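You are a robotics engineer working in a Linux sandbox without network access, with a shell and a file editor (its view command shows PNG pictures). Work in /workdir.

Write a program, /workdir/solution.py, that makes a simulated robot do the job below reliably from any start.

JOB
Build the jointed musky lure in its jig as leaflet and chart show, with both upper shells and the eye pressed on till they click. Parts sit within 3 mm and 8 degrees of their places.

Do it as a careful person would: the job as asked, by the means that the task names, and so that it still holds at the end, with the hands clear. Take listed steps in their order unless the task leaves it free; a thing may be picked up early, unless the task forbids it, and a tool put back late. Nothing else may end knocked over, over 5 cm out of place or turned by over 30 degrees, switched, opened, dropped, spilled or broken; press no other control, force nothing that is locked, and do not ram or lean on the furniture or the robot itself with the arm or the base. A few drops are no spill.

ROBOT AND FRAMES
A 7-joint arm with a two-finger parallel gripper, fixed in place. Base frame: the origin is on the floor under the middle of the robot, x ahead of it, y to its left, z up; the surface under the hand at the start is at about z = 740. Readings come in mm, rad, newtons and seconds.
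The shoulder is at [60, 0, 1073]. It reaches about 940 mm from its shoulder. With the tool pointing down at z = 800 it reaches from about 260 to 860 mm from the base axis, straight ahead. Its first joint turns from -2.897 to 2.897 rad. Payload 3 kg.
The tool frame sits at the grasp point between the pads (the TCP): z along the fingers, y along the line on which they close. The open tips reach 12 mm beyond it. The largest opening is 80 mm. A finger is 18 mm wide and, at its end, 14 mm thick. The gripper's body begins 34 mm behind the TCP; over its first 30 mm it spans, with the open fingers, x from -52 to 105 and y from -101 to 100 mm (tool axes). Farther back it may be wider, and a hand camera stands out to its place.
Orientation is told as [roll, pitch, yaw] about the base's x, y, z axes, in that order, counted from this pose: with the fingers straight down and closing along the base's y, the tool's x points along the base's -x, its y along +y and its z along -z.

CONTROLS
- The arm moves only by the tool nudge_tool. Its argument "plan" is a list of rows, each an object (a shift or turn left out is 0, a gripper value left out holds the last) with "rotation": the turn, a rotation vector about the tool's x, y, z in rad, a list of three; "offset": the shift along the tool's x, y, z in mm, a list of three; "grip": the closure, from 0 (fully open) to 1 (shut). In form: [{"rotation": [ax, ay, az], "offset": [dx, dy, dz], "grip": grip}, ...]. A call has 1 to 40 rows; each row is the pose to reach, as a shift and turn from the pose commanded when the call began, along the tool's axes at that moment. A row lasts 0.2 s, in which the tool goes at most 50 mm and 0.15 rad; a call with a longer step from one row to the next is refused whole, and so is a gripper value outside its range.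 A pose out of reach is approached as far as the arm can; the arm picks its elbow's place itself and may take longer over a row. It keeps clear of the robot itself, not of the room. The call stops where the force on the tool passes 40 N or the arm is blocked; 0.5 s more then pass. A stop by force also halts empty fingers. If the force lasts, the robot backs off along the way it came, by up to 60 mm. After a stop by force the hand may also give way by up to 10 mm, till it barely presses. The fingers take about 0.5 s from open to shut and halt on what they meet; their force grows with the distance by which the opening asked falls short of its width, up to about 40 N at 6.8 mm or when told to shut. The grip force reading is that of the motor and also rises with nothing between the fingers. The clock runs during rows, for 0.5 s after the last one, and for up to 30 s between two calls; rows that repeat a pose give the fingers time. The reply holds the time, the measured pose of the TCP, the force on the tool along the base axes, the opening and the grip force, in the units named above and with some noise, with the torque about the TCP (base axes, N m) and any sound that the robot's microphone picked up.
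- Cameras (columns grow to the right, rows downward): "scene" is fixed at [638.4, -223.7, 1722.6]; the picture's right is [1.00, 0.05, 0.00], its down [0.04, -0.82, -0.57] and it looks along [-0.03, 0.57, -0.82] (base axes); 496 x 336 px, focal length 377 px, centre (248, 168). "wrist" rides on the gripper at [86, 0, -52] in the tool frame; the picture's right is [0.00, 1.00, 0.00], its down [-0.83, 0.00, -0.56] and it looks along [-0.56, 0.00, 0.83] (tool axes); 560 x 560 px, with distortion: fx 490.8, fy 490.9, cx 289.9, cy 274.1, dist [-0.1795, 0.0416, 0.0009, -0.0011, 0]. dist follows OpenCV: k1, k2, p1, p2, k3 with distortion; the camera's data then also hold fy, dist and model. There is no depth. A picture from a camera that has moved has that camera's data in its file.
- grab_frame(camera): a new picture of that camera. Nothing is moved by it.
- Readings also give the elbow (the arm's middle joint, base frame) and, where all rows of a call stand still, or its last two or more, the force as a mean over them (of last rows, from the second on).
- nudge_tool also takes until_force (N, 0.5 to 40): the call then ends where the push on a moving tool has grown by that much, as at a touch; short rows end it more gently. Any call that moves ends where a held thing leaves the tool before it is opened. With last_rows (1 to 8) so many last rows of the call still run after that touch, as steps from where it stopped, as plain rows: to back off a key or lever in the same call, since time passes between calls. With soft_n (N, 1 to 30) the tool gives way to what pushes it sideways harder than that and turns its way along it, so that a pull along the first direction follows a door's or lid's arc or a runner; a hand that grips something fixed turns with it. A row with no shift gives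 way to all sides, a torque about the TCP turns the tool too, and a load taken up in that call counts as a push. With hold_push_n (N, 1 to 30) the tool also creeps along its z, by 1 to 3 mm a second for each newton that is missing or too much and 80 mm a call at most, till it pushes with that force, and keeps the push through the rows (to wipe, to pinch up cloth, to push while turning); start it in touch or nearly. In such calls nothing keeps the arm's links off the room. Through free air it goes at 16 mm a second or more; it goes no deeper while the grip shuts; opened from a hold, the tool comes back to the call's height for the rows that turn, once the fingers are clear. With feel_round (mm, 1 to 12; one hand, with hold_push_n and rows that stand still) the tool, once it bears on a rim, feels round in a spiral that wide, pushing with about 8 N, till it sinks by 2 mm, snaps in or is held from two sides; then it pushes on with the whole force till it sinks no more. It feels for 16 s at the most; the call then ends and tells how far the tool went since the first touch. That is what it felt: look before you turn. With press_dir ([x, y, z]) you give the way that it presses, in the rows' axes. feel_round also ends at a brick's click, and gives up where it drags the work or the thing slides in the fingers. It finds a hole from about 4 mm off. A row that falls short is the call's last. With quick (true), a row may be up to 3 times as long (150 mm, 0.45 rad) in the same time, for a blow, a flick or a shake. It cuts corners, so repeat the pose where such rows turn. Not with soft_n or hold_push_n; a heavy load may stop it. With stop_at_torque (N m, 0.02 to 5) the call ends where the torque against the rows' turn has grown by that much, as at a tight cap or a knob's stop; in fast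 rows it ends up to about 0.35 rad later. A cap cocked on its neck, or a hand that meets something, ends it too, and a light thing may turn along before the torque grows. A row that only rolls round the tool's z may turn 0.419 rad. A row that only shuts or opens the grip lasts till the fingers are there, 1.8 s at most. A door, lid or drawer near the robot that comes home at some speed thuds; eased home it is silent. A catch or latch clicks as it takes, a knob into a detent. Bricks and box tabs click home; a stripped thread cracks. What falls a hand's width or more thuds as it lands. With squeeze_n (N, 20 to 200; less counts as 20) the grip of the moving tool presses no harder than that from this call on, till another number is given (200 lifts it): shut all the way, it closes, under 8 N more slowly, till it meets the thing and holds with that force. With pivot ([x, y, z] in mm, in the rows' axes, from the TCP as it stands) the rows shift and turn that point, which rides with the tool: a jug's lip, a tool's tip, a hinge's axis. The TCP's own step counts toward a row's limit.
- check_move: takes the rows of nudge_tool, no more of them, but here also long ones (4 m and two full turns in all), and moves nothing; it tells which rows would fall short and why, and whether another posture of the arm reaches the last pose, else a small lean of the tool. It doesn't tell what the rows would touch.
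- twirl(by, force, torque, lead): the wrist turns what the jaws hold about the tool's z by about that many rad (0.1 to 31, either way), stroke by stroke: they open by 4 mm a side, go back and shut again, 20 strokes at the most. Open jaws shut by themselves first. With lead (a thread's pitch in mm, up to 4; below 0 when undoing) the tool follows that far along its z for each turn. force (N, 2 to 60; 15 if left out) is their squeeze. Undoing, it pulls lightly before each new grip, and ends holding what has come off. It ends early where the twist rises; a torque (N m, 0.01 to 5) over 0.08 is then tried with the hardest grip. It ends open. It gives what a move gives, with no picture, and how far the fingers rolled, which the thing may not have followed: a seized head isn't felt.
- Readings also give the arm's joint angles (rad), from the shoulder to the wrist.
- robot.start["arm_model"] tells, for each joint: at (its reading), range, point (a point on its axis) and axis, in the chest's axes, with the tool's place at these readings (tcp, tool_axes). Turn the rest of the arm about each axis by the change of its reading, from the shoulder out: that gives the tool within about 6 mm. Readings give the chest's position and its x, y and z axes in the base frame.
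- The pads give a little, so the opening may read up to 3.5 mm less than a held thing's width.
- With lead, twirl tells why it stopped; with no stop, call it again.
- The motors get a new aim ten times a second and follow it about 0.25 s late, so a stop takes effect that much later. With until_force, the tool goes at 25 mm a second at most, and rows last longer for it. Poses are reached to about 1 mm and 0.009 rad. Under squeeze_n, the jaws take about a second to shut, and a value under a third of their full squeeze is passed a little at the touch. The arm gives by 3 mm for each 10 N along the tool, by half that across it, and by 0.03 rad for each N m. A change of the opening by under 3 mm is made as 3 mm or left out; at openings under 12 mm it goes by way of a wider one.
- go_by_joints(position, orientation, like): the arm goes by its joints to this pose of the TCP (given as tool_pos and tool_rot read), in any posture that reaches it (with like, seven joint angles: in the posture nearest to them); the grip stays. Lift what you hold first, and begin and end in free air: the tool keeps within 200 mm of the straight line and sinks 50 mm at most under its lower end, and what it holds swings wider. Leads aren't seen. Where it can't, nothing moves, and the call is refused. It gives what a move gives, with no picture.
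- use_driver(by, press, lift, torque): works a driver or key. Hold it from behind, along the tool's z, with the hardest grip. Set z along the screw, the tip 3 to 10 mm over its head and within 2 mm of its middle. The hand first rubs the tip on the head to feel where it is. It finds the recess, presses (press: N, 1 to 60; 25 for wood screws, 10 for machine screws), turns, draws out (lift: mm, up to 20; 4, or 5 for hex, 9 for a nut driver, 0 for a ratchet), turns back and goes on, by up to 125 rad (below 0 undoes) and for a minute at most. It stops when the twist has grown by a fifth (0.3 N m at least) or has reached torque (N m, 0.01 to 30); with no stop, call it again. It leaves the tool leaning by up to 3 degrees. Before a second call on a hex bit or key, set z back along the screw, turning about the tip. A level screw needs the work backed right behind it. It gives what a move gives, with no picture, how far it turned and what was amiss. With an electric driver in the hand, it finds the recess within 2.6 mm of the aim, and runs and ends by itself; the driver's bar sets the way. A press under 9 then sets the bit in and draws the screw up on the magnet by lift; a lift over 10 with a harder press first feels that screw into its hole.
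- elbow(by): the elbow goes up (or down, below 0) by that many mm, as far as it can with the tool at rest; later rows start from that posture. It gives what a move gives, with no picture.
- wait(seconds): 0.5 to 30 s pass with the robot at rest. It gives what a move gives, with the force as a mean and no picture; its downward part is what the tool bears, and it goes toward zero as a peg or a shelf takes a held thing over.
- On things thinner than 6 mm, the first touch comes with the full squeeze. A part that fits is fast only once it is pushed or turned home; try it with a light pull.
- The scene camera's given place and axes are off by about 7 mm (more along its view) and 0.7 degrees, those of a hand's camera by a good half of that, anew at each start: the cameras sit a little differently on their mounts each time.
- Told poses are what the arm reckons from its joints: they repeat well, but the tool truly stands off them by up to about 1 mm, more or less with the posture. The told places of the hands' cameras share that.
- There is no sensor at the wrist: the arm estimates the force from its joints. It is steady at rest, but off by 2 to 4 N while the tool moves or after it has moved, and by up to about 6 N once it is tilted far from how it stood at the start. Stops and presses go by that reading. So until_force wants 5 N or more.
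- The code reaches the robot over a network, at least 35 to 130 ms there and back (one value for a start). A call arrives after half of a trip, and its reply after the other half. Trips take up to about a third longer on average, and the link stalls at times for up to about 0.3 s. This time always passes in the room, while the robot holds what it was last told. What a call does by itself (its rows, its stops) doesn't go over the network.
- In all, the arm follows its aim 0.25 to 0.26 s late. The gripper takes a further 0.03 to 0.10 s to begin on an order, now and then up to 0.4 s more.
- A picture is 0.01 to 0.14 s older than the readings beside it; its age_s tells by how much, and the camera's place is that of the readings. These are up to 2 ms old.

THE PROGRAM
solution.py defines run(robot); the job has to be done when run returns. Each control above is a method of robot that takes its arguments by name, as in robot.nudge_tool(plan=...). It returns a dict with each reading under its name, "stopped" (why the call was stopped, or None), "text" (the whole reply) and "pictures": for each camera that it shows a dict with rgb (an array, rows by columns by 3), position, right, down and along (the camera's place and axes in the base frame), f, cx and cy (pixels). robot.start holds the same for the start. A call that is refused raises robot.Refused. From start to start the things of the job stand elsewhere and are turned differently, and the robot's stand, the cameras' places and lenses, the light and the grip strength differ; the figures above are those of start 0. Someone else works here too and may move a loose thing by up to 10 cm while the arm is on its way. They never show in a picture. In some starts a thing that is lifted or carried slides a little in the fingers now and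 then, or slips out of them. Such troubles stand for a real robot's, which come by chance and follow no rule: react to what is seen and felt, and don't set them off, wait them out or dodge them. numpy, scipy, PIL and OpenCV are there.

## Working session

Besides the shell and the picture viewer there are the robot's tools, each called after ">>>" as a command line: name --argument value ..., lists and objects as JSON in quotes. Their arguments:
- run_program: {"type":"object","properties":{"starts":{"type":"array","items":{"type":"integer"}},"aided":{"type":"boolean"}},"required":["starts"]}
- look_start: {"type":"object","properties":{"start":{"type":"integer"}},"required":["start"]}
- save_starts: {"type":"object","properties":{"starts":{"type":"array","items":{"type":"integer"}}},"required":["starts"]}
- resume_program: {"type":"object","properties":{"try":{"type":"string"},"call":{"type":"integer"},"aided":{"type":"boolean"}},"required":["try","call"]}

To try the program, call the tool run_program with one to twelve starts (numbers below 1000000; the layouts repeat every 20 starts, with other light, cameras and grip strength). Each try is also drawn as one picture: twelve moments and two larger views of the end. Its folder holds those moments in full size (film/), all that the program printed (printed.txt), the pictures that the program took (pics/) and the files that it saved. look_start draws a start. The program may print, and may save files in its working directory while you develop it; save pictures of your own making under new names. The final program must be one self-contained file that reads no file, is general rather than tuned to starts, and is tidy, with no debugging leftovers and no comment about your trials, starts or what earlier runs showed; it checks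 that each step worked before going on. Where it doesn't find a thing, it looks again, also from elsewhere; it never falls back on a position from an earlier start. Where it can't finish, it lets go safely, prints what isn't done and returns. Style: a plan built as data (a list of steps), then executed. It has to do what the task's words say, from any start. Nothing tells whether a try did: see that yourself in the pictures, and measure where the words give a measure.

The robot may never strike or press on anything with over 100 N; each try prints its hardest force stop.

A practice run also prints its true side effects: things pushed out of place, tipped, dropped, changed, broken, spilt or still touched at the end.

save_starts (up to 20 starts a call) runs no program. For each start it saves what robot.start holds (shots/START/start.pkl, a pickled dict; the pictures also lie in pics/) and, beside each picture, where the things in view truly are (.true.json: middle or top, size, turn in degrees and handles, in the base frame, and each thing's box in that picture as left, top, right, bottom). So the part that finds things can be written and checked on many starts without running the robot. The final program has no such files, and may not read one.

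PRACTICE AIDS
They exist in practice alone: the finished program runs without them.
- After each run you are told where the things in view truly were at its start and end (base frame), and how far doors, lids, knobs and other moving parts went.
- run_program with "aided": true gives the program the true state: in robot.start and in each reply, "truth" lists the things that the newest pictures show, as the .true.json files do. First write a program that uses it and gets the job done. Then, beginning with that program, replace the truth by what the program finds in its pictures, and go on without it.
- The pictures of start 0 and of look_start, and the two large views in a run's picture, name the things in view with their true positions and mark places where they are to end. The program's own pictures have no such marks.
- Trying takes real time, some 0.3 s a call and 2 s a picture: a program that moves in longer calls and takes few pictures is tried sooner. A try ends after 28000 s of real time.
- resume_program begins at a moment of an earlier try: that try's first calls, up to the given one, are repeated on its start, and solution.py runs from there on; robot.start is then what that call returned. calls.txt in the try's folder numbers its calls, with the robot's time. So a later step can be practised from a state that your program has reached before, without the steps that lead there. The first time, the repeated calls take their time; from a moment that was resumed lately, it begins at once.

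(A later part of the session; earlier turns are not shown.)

```bash
cd /workdir && ls && cat build.sh && wc -l src/*.py dev/*.py
```

```text
build.sh
dev
pics
runs
shots
solution.py
src
start0
#!/bin/sh
# ./build.sh [extra files appended for development]
cat src/[0-9]*.py > dev/sol.py
cat dev/sol.py "$@" > solution.py
    64 src/0_base.py
   120 src/1_shapes.py
   223 src/2_fit.py
   180 src/3_find.py
   119 src/4_arm.py
   153 src/5_room.py
   156 src/6_job.py
    46 dev/base0.py
    49 dev/base1.py
    17 dev/cal1.py
    26 dev/cal2.py
    28 dev/dbg.py
    66 dev/exp1.py
     2 dev/exp2.py
    98 dev/fitlib.py
     9 dev/geo.py
    10 dev/mk.py
    20 dev/mont.py
    29 dev/off.py
    20 dev/shape1.py
    29 dev/shape2.py
    28 dev/shape3.py
  1015 dev/sol.py
    21 dev/t.py
    19 dev/t1.py
    36 dev/t2.py
    11 dev/t3.py
     9 dev/t4.py
    20 dev/t5.py
    13 dev/t6.py
    28 dev/t7.py
  2664 total
```

```bash
cd /workdir && cat src/0_base.py src/1_shapes.py
```

```text
"""Builds the jointed musky lure in its jig.

The hand camera surveys the table and is calibrated on the jig. Every part is
then found by fitting its outline to the pictures, picked, checked in the hand,
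set in under force control and checked in its place. Lengths are in mm, angles
in rad; a pose is a 4 x 4 matrix, and a part's origin lies in its underside.
"""
from dataclasses import dataclass, field

import cv2
import numpy as np
from scipy.optimize import least_squares
from scipy.spatial import cKDTree
from scipy.spatial.transform import Rotation

TABLE = 740.0
SHOULDER = np.array([60.0, 0.0, 1073.0])
PI = np.pi
inv = np.linalg.inv
norm = np.linalg.norm


# ---------------------------------------------------------------- poses

def pose(position=(0, 0, 0), turn=(0, 0, 0)):
    T = np.eye(4)
    T[:3, :3] = Rotation.from_rotvec(turn).as_matrix()
    T[:3, 3] = position
    return T


def level(x=0.0, y=0.0, z=0.0, yaw=0.0):
    return pose((x, y, z), (0, 0, yaw))


def apply(T, points):
    return np.asarray(points, float) @ T[:3, :3].T + T[:3, 3]


def raised(T, height):
    return level(z=height) @ T


def yaw_of(T):
    return np.arctan2(T[1, 0], T[0, 0])


def wrap(angle, around=0.0):
    return (angle - around + PI) % (2 * PI) + around - PI


def apart(A, B):
    """The level distance between two poses."""
    return norm(A[:2, 3] - B[:2, 3])


def bearing(point):
    return np.arctan2(point[1] - SHOULDER[1], point[0] - SHOULDER[0])


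def polar(azimuth, radius, z):
    return np.array([SHOULDER[0] + radius * np.cos(azimuth), SHOULDER[1] + radius * np.sin(azimuth), z])


# ---------------------------------------------------------------- shapes

@dataclass
class Shape:
    """Convex bodies, whose silhouettes show as edges, and lines that show from above."""
    bodies: list
    lines: list = field(default_factory=list)

    def __add__(self, other):
        return Shape(self.bodies + other.bodies, self.lines + other.lines)

    def at(self, T):
        return Shape([apply(T, b) for b in self.bodies], [apply(T, l) for l in self.lines])


def circle(radius, z, x=0.0, y=0.0, corners=24):
    a = np.linspace(0, 2 * PI, corners + 1)
    return np.c_[x + radius * np.cos(a), y + radius * np.sin(a), np.full(len(a), z)]


def rectangle(x0, x1, y0, y1, z):
    return np.array([[x0, y0, z], [x1, y0, z], [x1, y1, z], [x0, y1, z], [x0, y0, z]], float)


def box(x0, x1, y0, y1, z0, z1):
    return np.vstack([rectangle(x0, x1, y0, y1, z0), rectangle(x0, x1, y0, y1, z1)])


def turned(profile):
    """A round body from (radius, height) pairs."""
    return np.vstack([circle(r, z) for r, z in profile])


def cylinder(radius, sunk=0.0):
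    """A chamfered dowel, 16 high, of which the lowest `sunk` mm are hidden."""
    foot = [(radius, sunk)] if sunk else [(radius - 1.3, 0), (radius, 1.3)]
    top = [(radius, 14.4), (radius - 1.3, 16)]
    return Shape([turned(foot + top)], [circle(*ring) for ring in top])


def wire(x0, x1):
    return Shape([], [np.array([[x0, y, 8.0], [x1, y, 8.0]]) for y in (-0.9, 0.9)])


def hanger(sunk=0.0):
    return cylinder(6, sunk) + HANGER_WIRE


def link(sunk=0.0):
    return cylinder(6, sunk).at(level(-19)) + cylinder(6, sunk).at(level(19)) + wire(-12, 12)


def shell_rim(outline, z, scale=1.0, inset=0.0):
    x, w = np.array(outline, float)
    x = x * (1 - inset / x[-1])
    side = np.c_[x, w * scale, np.full(len(x), z)]
    return np.vstack([side, side[::-1] * [1, -1, 1], side[:1]])


def shell_body(outline):
    """An upper shell: seam at z = 0, back at z = 18."""
    return np.vstack([shell_rim(outline, *ring) for ring in SHELL_PROFILE])


def lower_shell(outline, pockets):
    body = shell_body(outline) * [1, 1, -1] + [0, 0, SEAM]
    rims = [circle(r, SEAM, x, y) for x, y, r in pockets]
    return Shape([body], [shell_rim(outline, SEAM)] + rims)


def lip():
    def plate(corners):
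        return np.array([[x, y, z] for x in (-2, 2) for y, z in corners], float)
    blade = [(-24, 7), (-24, 29), (-17, 36), (3, 36), (10, 29), (10, 7), (3, 0), (-17, 0)]
    tang = [(10, 10), (10, 26), (24, 26), (24, 10)]
    return Shape([plate(blade), plate(tang)], [rectangle(-2, 2, -17, 3, 36), rectangle(-2, 2, 12, 24, 26)])


def jig():
    peg = turned([(3.9, 0), (3.9, 11.2), (2.4, 14)])
    pegs = [(153, 0), (-153, 0)] + [(x, s * y) for x, y in JIG_PEGS for s in (1, -1)]
    board = Shape([box(-168, 168, -66, 46, -JIG_HEIGHT, 0)], [rectangle(-168, 168, -66, 46, 0)])
    tabs = [box(s * 168, s * 188, -20, 0, -JIG_HEIGHT, -JIG_HEIGHT + 2) for s in (1, -1)]
    return board + Shape([peg + [x, y, 0] for x, y in pegs] + tabs + [box(-37, -33, -15, 15, 0, 12)])


SEAM = 18.0
POCKET_DEPTH = 9.0
JIG_HEIGHT = 12.0
JIG_PEGS = [(-129.6, 17.9), (-48.4, 25.2), (-8.6, 28.9), (123.6, 22.7)]
SHELL_PROFILE = [(0, 1, 0), (6, 1, 0), (11, 0.975, 0.2), (15, 0.83, 1.8), (17, 0.64, 2.5), (18, 0.35, 3.5)]
HEAD = [[-90, -70, -50, -30, -10, 10, 30, 50, 65, 76, 84, 88, 90],
        [20.7, 23.6, 25.5, 26.6, 27, 26.4, 24.7, 21.6, 17.9, 13.8, 9.3, 5.1, 1.6]]
TAIL = [[-55, -40, -20, 0, 20, 40, 55], [7.3, 12, 15.7, 18.05, 19.5, 20.2, 20.4]]
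HEAD_POCKETS = [(-74, 0, 6.5), (-45, 5, 9), (-14, -7, 10.5), (16, -11, 6.5), (70, 0, 6.5)]
TAIL_POCKETS = [(-36, 0, 6.5), (-11, -5, 6.5), (14, -3, 8), (39, 0, 6.5)]
EYE_SEAT = (52.0, 0.0, 18.2)
HANGER_WIRE = wire(7, 21.5) + Shape([], [circle(r, 8, 26.5) for r in (3.4, 5.0)])
SLOTTED_BLOCK = Shape([box(-24, 24, -24, 24, 0, 14)], [rectangle(-24, -3, -24, 24, 14), rectangle(3, 24, -24, 24, 14)])
LIP_IN_BLOCK = level(0, 4.8, 5)

SHAPES = {
    'jig': jig(),
    'lower tail shell': lower_shell(TAIL, TAIL_POCKETS),
    'lower head shell': lower_shell(HEAD, HEAD_POCKETS),
    'upper tail shell': Shape([shell_body(TAIL)]),
    'upper head shell': Shape([shell_body(HEAD)], [circle(9.5, EYE_SEAT[2], *EYE_SEAT[:2])]),
    'joint link': link(),
    'wire hanger': hanger(),
    'barrel': cylinder(6),
    'rattle chamber': cylinder(8.5),
    'small slug': cylinder(7.5),
    'large slug': cylinder(10),
    'glass eye': Shape([turned([(7, 0), (7.5, 0.6), (7.5, 7.5), (6.6, 9.8), (4.6, 11)])], [circle(3.5, 11)]),
    'diving lip': lip(),
    'block': Shape([box(-24, 24, -24, 24, 0, 14)], [rectangle(-24, 24, -24, 24, 14)]),
    'block with lip': SLOTTED_BLOCK + lip().at(LIP_IN_BLOCK),
}
```

```bash
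cd /workdir && cat src/2_fit.py src/3_find.py
```

```text
# ---------------------------------------------------------------- pictures and outline fitting

EDGE_CHANNELS = np.array([[1.0, 0.0, 0.15], [-1.0, -0.7, 0.25], [0.0, 0.7, 0.1]], np.float32)


def finger_bodies(opening):
    """Both fingers, as convex bodies in the tool frame."""
    y = opening / 2
    pad = box(-9.5, 9.5, y - 0.5, y + 14.5, -6, 12.5)
    shank = np.vstack([rectangle(-10, 10, y + 6, y + 15, -3), rectangle(-12, 12, y + 6, y + 48, -36)])
    return [body * [1, side, 1] for body in (pad, shank) for side in (1, -1)]


class Rig:
    """The hand camera's pose in the tool frame: as told, and the correction to that."""
    told = np.eye(4)
    correction = np.eye(4)


def told_camera(picture):
    T = pose(picture['position'])
    T[:3, :3] = Rotation.from_matrix(np.array([picture['right'], picture['down'], picture['along']]).T).as_matrix()
    return T


class View:
    """A picture of the hand camera."""

    def __init__(self, picture, rig, opening):
        self.told, self.rig, self.opening = told_camera(picture), rig, opening
        self.focal = np.array([picture['f'], picture.get('fy', picture['f'])])
        self.centre = np.array([picture['cx'], picture['cy']])
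        self.dist = np.array(picture.get('dist', np.zeros(5)), float)
        self.image = cv2.GaussianBlur(picture['rgb'].astype(np.float32), (0, 0), 0.8)
        self.size = np.array(self.image.shape[1::-1])
        self._slopes = {}

    @property
    def camera(self):
        return self.told @ self.rig.correction

    @property
    def tool(self):
        return self.told @ inv(self.rig.told)

    def pixels(self, points):
        """Projects points that are given in the camera's frame."""
        depth = np.maximum(points[..., 2], 5)
        x, y = points[..., 0] / depth, points[..., 1] / depth
        r = np.minimum(x * x + y * y, 1.5)
        k1, k2, p1, p2 = self.dist[:4]
        gain = 1 + r * (k1 + r * k2)
        return np.stack([x * gain + 2 * p1 * x * y + p2 * (r + 2 * x * x),
                         y * gain + p1 * (r + 2 * y * y) + 2 * p2 * x * y], -1) * self.focal + self.centre

    def project(self, points):
        return self.pixels(apply(inv(self.camera), points))

    def cover(self, bodies=(), margin=3):
        """A mask of the picture without its border, the fingers and the given bodies."""
        mask = np.zeros(self.size[::-1], np.uint8)
        for body in [apply(self.tool, f) for f in finger_bodies(self.opening)] + list(bodies):
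            local = apply(inv(self.camera), body)
            if local[:, 2].min() > 5:
                rim = np.vstack(self.along(local, silhouette(local), 25)[:1] + (local,))
                cv2.fillConvexPoly(mask, cv2.convexHull(self.pixels(rim).round().astype(np.int32)), 1)
        mask[[0, -1]] = mask[:, [0, -1]] = 1
        return 1 - cv2.dilate(mask, np.ones((2 * margin + 1,) * 2, np.uint8))

    def along(self, local, order, gap):
        """Evenly spaced points on a chain of vertices, with the chain's direction."""
        chain = local[order]
        flat = chain[:, :2] / np.maximum(chain[:, 2:], 5) * self.focal
        run = np.r_[0, np.cumsum(norm(np.diff(flat, axis=0), axis=1) + 1e-6)]
        count = int(np.clip(run[-1] / gap, 1, 600))
        at = (np.arange(count) + 0.5) * run[-1] / count
        i = np.searchsorted(run, at) - 1
        step = chain[i + 1] - chain[i]
        return chain[i] + step * ((at - run[i]) / (run[i + 1] - run[i]))[:, None], step

    def outline(self, shape, to_camera, mask, gap):
        """Points and tangents (in the shape's frame) on those edges of a shape that show."""
        chains = []
        for body in shape.bodies:
            local = apply(to_camera, body)
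            if local[:, 2].max() > 30:
                chains.append(self.along(local, silhouette(local), gap))
        chains += [self.along(apply(to_camera, line), np.arange(len(line)), gap) for line in shape.lines]
        if not chains:
            return np.zeros((0, 3)), np.zeros((0, 3))
        points, tangents = (np.vstack(c) for c in zip(*chains))
        seen = (points[:, 2] > 30) & (lookup(mask, self.pixels(points), cv2.INTER_NEAREST) > 0)
        tangents = tangents[seen] / (norm(tangents[seen], axis=1, keepdims=True) + 1e-9)
        return apply(inv(to_camera), points[seen]), tangents @ to_camera[:3, :3]

    def normals(self, points, tangents):
        at = self.pixels(points)
        along = self.pixels(points + 0.1 * tangents) - at
        return at, along[..., ::-1] * [1, -1] / (norm(along, axis=-1, keepdims=True) + 1e-9)

    def contrast(self, at, normal, blur=0.0):
        """How strong an edge crosses the normals at these pixels, whatever the brightness there."""
        if blur not in self._slopes:
            image = cv2.GaussianBlur(self.image, (0, 0), blur) if blur else self.image
            light = cv2.GaussianBlur(self.image.mean(2), (0, 0), 8)[..., None] + 25
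            gain = np.hypot(1.2, blur) / 8 / light
            self._slopes[blur] = [cv2.Sobel(image @ EDGE_CHANNELS, -1, *d) * gain for d in ((1, 0), (0, 1))]
        dx, dy = (lookup(s, at) for s in self._slopes[blur])
        return norm(dx * normal[..., :1] + dy * normal[..., 1:], axis=-1)


def lookup(image, at, mode=cv2.INTER_LINEAR):
    """Samples an image at an array of pixels; zero outside."""
    flat = np.clip(at, -9, 9999).reshape(-1, 2).astype(np.float32)
    count = len(flat)
    grid = np.vstack([flat, np.zeros((512 - count % 512, 2), np.float32)]).reshape(-1, 512, 2)
    values = cv2.remap(image, grid, None, mode).reshape((-1,) + image.shape[2:])
    return values[:count].reshape(at.shape[:-1] + image.shape[2:])


def silhouette(local):
    flat = 1000 * local[:, :2] / np.maximum(local[:, 2:], 5)
    order = cv2.convexHull(flat.astype(np.float32), returnPoints=False).ravel()
    return np.r_[order, order[0]]


def clear_edge(contrast):
    """From 0 for grain to 1 for a plain edge."""
    return contrast ** 2 / (contrast ** 2 + EDGE ** 2)


EDGE = 0.02


def best_of(view, shape, poses, mask, blur=0.0):
    """Scores poses of a shape, which lie near the first, by the edges under its outline."""
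    to_camera = inv(view.camera) @ np.asarray(poses)
    points, tangents = view.outline(shape, to_camera[0], mask, 4 + 2 * blur)
    if len(points) < 4:
        return np.zeros(len(poses))
    turn = to_camera[:, :3, :3].transpose(0, 2, 1)
    at, normal = view.normals(points @ turn + to_camera[:, None, :3, 3], tangents @ turn)
    return (clear_edge(view.contrast(at, normal, blur)) * lookup(mask, at, cv2.INTER_NEAREST)).mean(1)


def fit(views, masks, shape, to_camera, spread, radii=(4, 2.5, 1.5), gap=3.5):
    """Fits parameters, which start at 0 with the given spread, so that the outline meets edges.

    to_camera(x, view) gives the shape's pose in that camera's frame. Returns the
    parameters, the share of the outline that lies on edges, and the number of points.
    """
    spread = np.asarray(spread, float)
    x = np.zeros(len(spread))
    for radius in radii:
        reach = np.arange(-radius - 0.5, radius + 0.6, 0.5)
        matches = []
        for view, mask in zip(views, masks):
            T = to_camera(x, view)
            points, tangents = view.outline(shape, T, mask, gap)
            at, normal = view.normals(apply(T, points), tangents @ T[:3, :3].T)
            side = normal[:, None, ::-1] * [1, -1]
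            line = at[:, None] + normal[:, None] * reach[:, None]
            profile = sum(view.contrast(line + k * side, normal[:, None]) for k in (-1, 1)) / 2
            before, here, after = profile[:, :-2], profile[:, 1:-1], profile[:, 2:]
            merit = clear_edge(here) * ((here >= before) & (here > after)) * np.exp(-(reach[1:-1] / radius) ** 2)
            k = np.arange(len(at)), merit.argmax(1)
            shift = reach[1:-1][k[1]] + 0.25 * (before[k] - after[k]) / np.minimum(before[k] - 2 * here[k] + after[k], -1e-9)
            weight = clear_edge(here[k]) * (merit[k] > 0)
            matches.append((view, points, at + normal * np.clip(shift, -radius, radius)[:, None], normal, weight))

        def misses(x):
            return [((v.pixels(apply(to_camera(x, v), p)) - q) * n).sum(1) for v, p, q, n, _ in matches]

        weight = np.concatenate([m[4] for m in matches])
        scale = max(0.5, radius / 3)
        for _ in range(3):
            miss = np.concatenate(misses(x))
            slope = np.array([np.concatenate(misses(x + d)) - miss for d in np.diag(spread / 100)]).T * 100
            w = weight / (scale ** 2 + miss ** 2) / CORRELATED
            x = x - spread * np.linalg.solve(slope.T * w @ slope + np.eye(len(x)), slope.T @ (w * miss) + x / spread)
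    miss = np.concatenate(misses(x))
    return x, float(np.mean(weight / (1 + miss ** 4))) if len(miss) else 0.0, len(miss)


CORRELATED = 4.0


def track(views, shape, guess, shift=6.0, turn=0.1, hidden=(), rise=0.01):
    """Finds a level shape near a guessed pose; returns the pose and the fit's quality."""
    masks = [v.cover(hidden) for v in views]
    zoom = max(v.focal[0] / norm(v.camera[:3, 3] - guess[:3, 3]) for v in views)
    size = max(norm(p[:, :2], axis=1).max() for p in shape.bodies + shape.lines)
    T = guess
    while max(shift, turn * size) * zoom > 3:
        step = max(max(shift, turn * size) / 4, 2 / zoom)
        shifts, turns = (step * steps_within(span / step) for span in (shift, turn * size))
        poses = T @ levels(shifts, shifts, turns / size)
        scores = sum(best_of(v, shape, poses, m, round(step * zoom / 2.5)) for v, m in zip(views, masks))
        T = poses[np.argmax(scores)]
        shift, turn = 0.8 * step, min(turn, 0.8 * step / size)

    def moved(x):
        return T @ level(*x)

    x, quality, count = fit(views, masks, shape, lambda x, v: inv(v.camera) @ moved(x),
                            [2, 2, rise, 2 / size if turn else 1e-6])
    return moved(x), quality * min(1.0, count / 25)


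def steps_within(limit):
    """0, 1, -1, 2, -2 ... up to the limit."""
    return np.array(sorted(range(-int(round(limit)), int(round(limit)) + 1), key=abs), float)


def levels(xs, ys, yaws):
    x, y, yaw = (a.ravel() for a in np.meshgrid(xs, ys, yaws))
    poses = np.tile(np.eye(4), (len(x), 1, 1))
    poses[:, 0, 0] = poses[:, 1, 1] = np.cos(yaw)
    poses[:, 1, 0], poses[:, 0, 1] = np.sin(yaw), -np.sin(yaw)
    poses[:, 0, 3], poses[:, 1, 3] = x, y
    return poses


# ---------------------------------------------------------------- finding things on the table

def chroma(image):
    log = np.log(image + 6)
    return np.stack([log[..., 0] - log[..., 1], log[..., 2] - log[..., 1]], -1)


def table_chroma(views):
    """The commonest colour in the pictures, which is the table's."""
    values = np.vstack([chroma(v.image[::4, ::4])[v.cover()[::4, ::4] > 0] for v in views])
    middle = np.median(values, 0)
    for _ in range(5):
        middle = values[norm(values - middle, axis=1) < 0.12].mean(0)
    return middle


class Chart:
    """The pictures laid flat, at the height of the parts' middles, and sorted by colour."""

    def __init__(self, views, table_colour, cell=1.5):
        self.cell = cell
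        corners = np.vstack([self.footprint(v) for v in views])
        self.low = corners.min(0)
        columns, rows = np.ceil((corners.max(0) - self.low) / cell).astype(int)
        self.grid = np.stack(np.meshgrid(np.arange(columns), np.arange(rows)), -1) * cell + self.low
        total, weight = np.zeros((rows, columns, 3)), np.zeros((rows, columns))
        for view in views:
            local = apply(inv(view.camera), np.dstack([self.grid, np.full(weight.shape, TABLE + 8)]))
            at = view.pixels(local)
            inside = np.minimum(cv2.distanceTransform(view.cover(margin=12), cv2.DIST_L2, 3), 30)
            w = lookup(inside, at) ** 2 * (local[..., 2] > 30) * (300 / norm(local, axis=-1)) ** 10
            total += lookup(view.image, at) * w[..., None]
            weight += w
        self.seen = weight > 0
        self.image = (total / np.maximum(weight, 1e-30)[..., None]).astype(np.float32)
        red, blue = np.moveaxis(chroma(cv2.GaussianBlur(self.image, (0, 0), 0.7)) - table_colour, -1, 0)
        self.red, self.blue = red, blue
        self.warm = self.seen & ((red > 0.24) | (blue < -0.25))
        self.gray = self.seen & ~self.warm & (red + blue > 0.18)
        self.table = self.seen & ~self.warm & ~self.gray

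    @staticmethod
    def footprint(view):
        rays = np.array([[x, y, 1] for x in (-0.72, 0, 0.72) for y in (-0.72, 0.72)]) @ view.camera[:3, :3].T
        eye = view.camera[:3, 3]
        spots = eye[:2] + rays[:, :2] * (eye[2] - TABLE) / np.maximum(-rays[:, 2:], 0.05)
        return np.clip(spots, SHOULDER[:2] - 1100, SHOULDER[:2] + 1100)

    def cells(self, points):
        return (np.asarray(points)[..., :2] - self.low) / self.cell

    def blobs(self, mask, least, most=np.inf, close=0):
        """The connected patches of a mask whose area lies within the limits, as index arrays."""
        mask = mask.astype(np.uint8)
        if close:
            mask = cv2.morphologyEx(mask, cv2.MORPH_CLOSE, np.ones((close, close), np.uint8))
        count, labels, stats, _ = cv2.connectedComponentsWithStats(mask)
        for i in range(1, count):
            left, top, width, height, area = stats[i]
            if least <= area * self.cell ** 2 <= most:
                rows, columns = np.nonzero(labels[top:top + height, left:left + width] == i)
                yield rows + top, columns + left

    def around(self, blob, width=9.0):
        """The share of table in what was seen of a patch's surroundings."""
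        pad = int(width / self.cell)
        top, left = max(blob[0].min() - pad, 0), max(blob[1].min() - pad, 0)
        window = np.s_[top:blob[0].max() + pad + 1, left:blob[1].max() + pad + 1]
        return self.table[window].sum() / max(self.seen[window].sum() - len(blob[0]), 1)

    def shade(self, things, views, margin):
        """The cells behind which these things stand in any of the views."""
        mask = np.zeros(self.seen.shape, np.uint8)
        for thing in things:
            for view in facing(views, thing.pose, 3) or views[:1]:
                eye = view.camera[:3, 3]
                for body in thing.shape.bodies:
                    ray = apply(thing.pose, body) - eye
                    spots = eye + ray * (TABLE + 8 - eye[2]) / np.minimum(ray[:, 2:], -10)
                    cv2.fillConvexPoly(mask, cv2.convexHull(self.cells(spots).round().astype(np.int32)), 1)
        return cv2.dilate(mask, disc(margin / self.cell)) > 0

    def match(self, outline, free, symmetry, count):
        """The places where a footprint covers coloured cells and has table all round it."""
        cell = 3 * self.cell
        signed = np.where(free, self.warm * 1.0 - self.table, 0).astype(np.float32)
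        signed = cv2.resize(signed, None, fx=1 / 3, fy=1 / 3, interpolation=cv2.INTER_AREA)
        half = int(norm(outline[:, :2], axis=1).max() / cell) + 5
        best, best_yaw = np.full(signed.shape, -9.0), np.zeros(signed.shape)
        for yaw in np.linspace(0, symmetry, int(symmetry * half / 2), endpoint=False):
            inside = np.zeros((2 * half + 1,) * 2, np.uint8)
            corners = (apply(level(yaw=yaw), outline)[:, :2] / cell + half) * 16
            cv2.fillConvexPoly(inside, cv2.convexHull(corners.astype(np.int32)), 1, shift=4)
            rim = cv2.dilate(inside, disc(3)) - cv2.dilate(inside, disc(1))
            inside = cv2.erode(inside, disc(1))
            score = cv2.filter2D(signed, -1, inside / inside.sum() - rim / rim.sum(), borderType=cv2.BORDER_CONSTANT)
            best_yaw[score > best] = yaw
            best = np.maximum(best, score)
        for _ in range(count):
            row, column = np.unravel_index(best.argmax(), best.shape)
            if best[row, column] < 1.3:
                return
            yield level(*self.low + cell * np.array([column, row]) + self.cell, TABLE, best_yaw[row, column])
            cv2.circle(best, (int(column), int(row)), int(45 / cell), -9, -1)


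def disc(radius):
    return cv2.getStructuringElement(cv2.MORPH_ELLIPSE, (2 * int(round(radius)) + 1,) * 2)


def facing(views, T, count):
    """Those views, nearest first, that have a place in the picture."""
    shown = [v for v in views if lookup(v.cover(margin=8), v.project([T[:3, 3] + [0, 0, 8]]), cv2.INTER_NEAREST)[0]]
    return sorted(shown, key=lambda v: norm(v.camera[:3, 3] - T[:3, 3]))[:count]


@dataclass(eq=False)
class Thing:
    name: str
    pose: np.ndarray
    quality: float = 1.0

    @property
    def shape(self):
        return SHAPES[self.name]

    def bodies(self):
        return [apply(self.pose, b) for b in self.shape.bodies]


def best_fit(views, guesses, shift, turn, hidden=()):
    """The best of some (name, pose) guesses, as a Thing."""
    views = facing(views, guesses[0][1], 2) or views
    return max((Thing(name, *track(views, SHAPES[name], T, shift, turn, hidden)) for name, T in guesses),
               key=lambda thing: thing.quality)


def find_jig(chart, views):
    for T in chart.match(rectangle(-168, 168, -56, 56, 0), chart.seen, PI, 1):
        T = T @ level(yaw=PI) if np.cos(yaw_of(T) + PI / 2 - bearing(T[:3, 3])) < 0 else T
        return best_fit(views, [('jig', T @ level(0, 10, JIG_HEIGHT))], 8, 0.05)
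    return None


def find_big(chart, views, fixed):
    """The loose shells, and the block with the lip in it."""
    found = []
    for end, outline in (('head', HEAD), ('tail', TAIL)):
        rim = shell_rim(outline, 0)
        for T in chart.match(rim, ~chart.shade(fixed + found, views, 3), 2 * PI, 2):
            middle = chart.cells(apply(T, levels(np.linspace(-35, 35, 15), [-8, 0, 8], [0])[:, :3, 3]))
            red, blue = lookup(chart.red, middle), lookup(chart.blue, middle)
            name = f"{'lower' if np.mean((red > 0.2) & (blue > -0.55)) > 0.5 else 'upper'} {end} shell"
            found.append(best_fit(views, [(name, T), (name, T @ level(yaw=PI))], 8, 0.12))
    for T in chart.match(rectangle(-24, 24, -24, 24, 0), ~chart.shade(fixed + found, views, 3), PI / 2, 1):
        T = best_fit(views, [('block', T)], 8, 0.3).pose
        found.append(best_fit(views, [('block with lip', T @ level(yaw=k * PI / 2)) for k in range(4)], 2, 0.03))
    return found


def find_small(chart, views, big):
    """The standing slugs, rattle, eye and brass barrels."""
    free = ~chart.shade(big, views, 4)
    hidden = [b for thing in big for b in thing.bodies()]
    gray = cv2.morphologyEx((chart.gray & free).astype(np.uint8), cv2.MORPH_OPEN, disc(2))
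    found = []
    for mask in (chart.warm & free, gray):
        for blob in chart.blobs(mask, 50, 1100):
            if chart.around(blob) < 0.55:
                continue
            red, blue = np.median(chart.red[blob]), np.median(chart.blue[blob])
            if mask is gray:
                names = ['small slug', 'large slug']
            else:
                names = ['rattle chamber'] if red + blue > 0.35 else ['barrel', 'glass eye']
            T = level(*chart.grid[blob].mean(0), TABLE)
            found.append(best_fit(views, [(name, T) for name in names], 10 if mask is gray else 5, 0))
    return found
```

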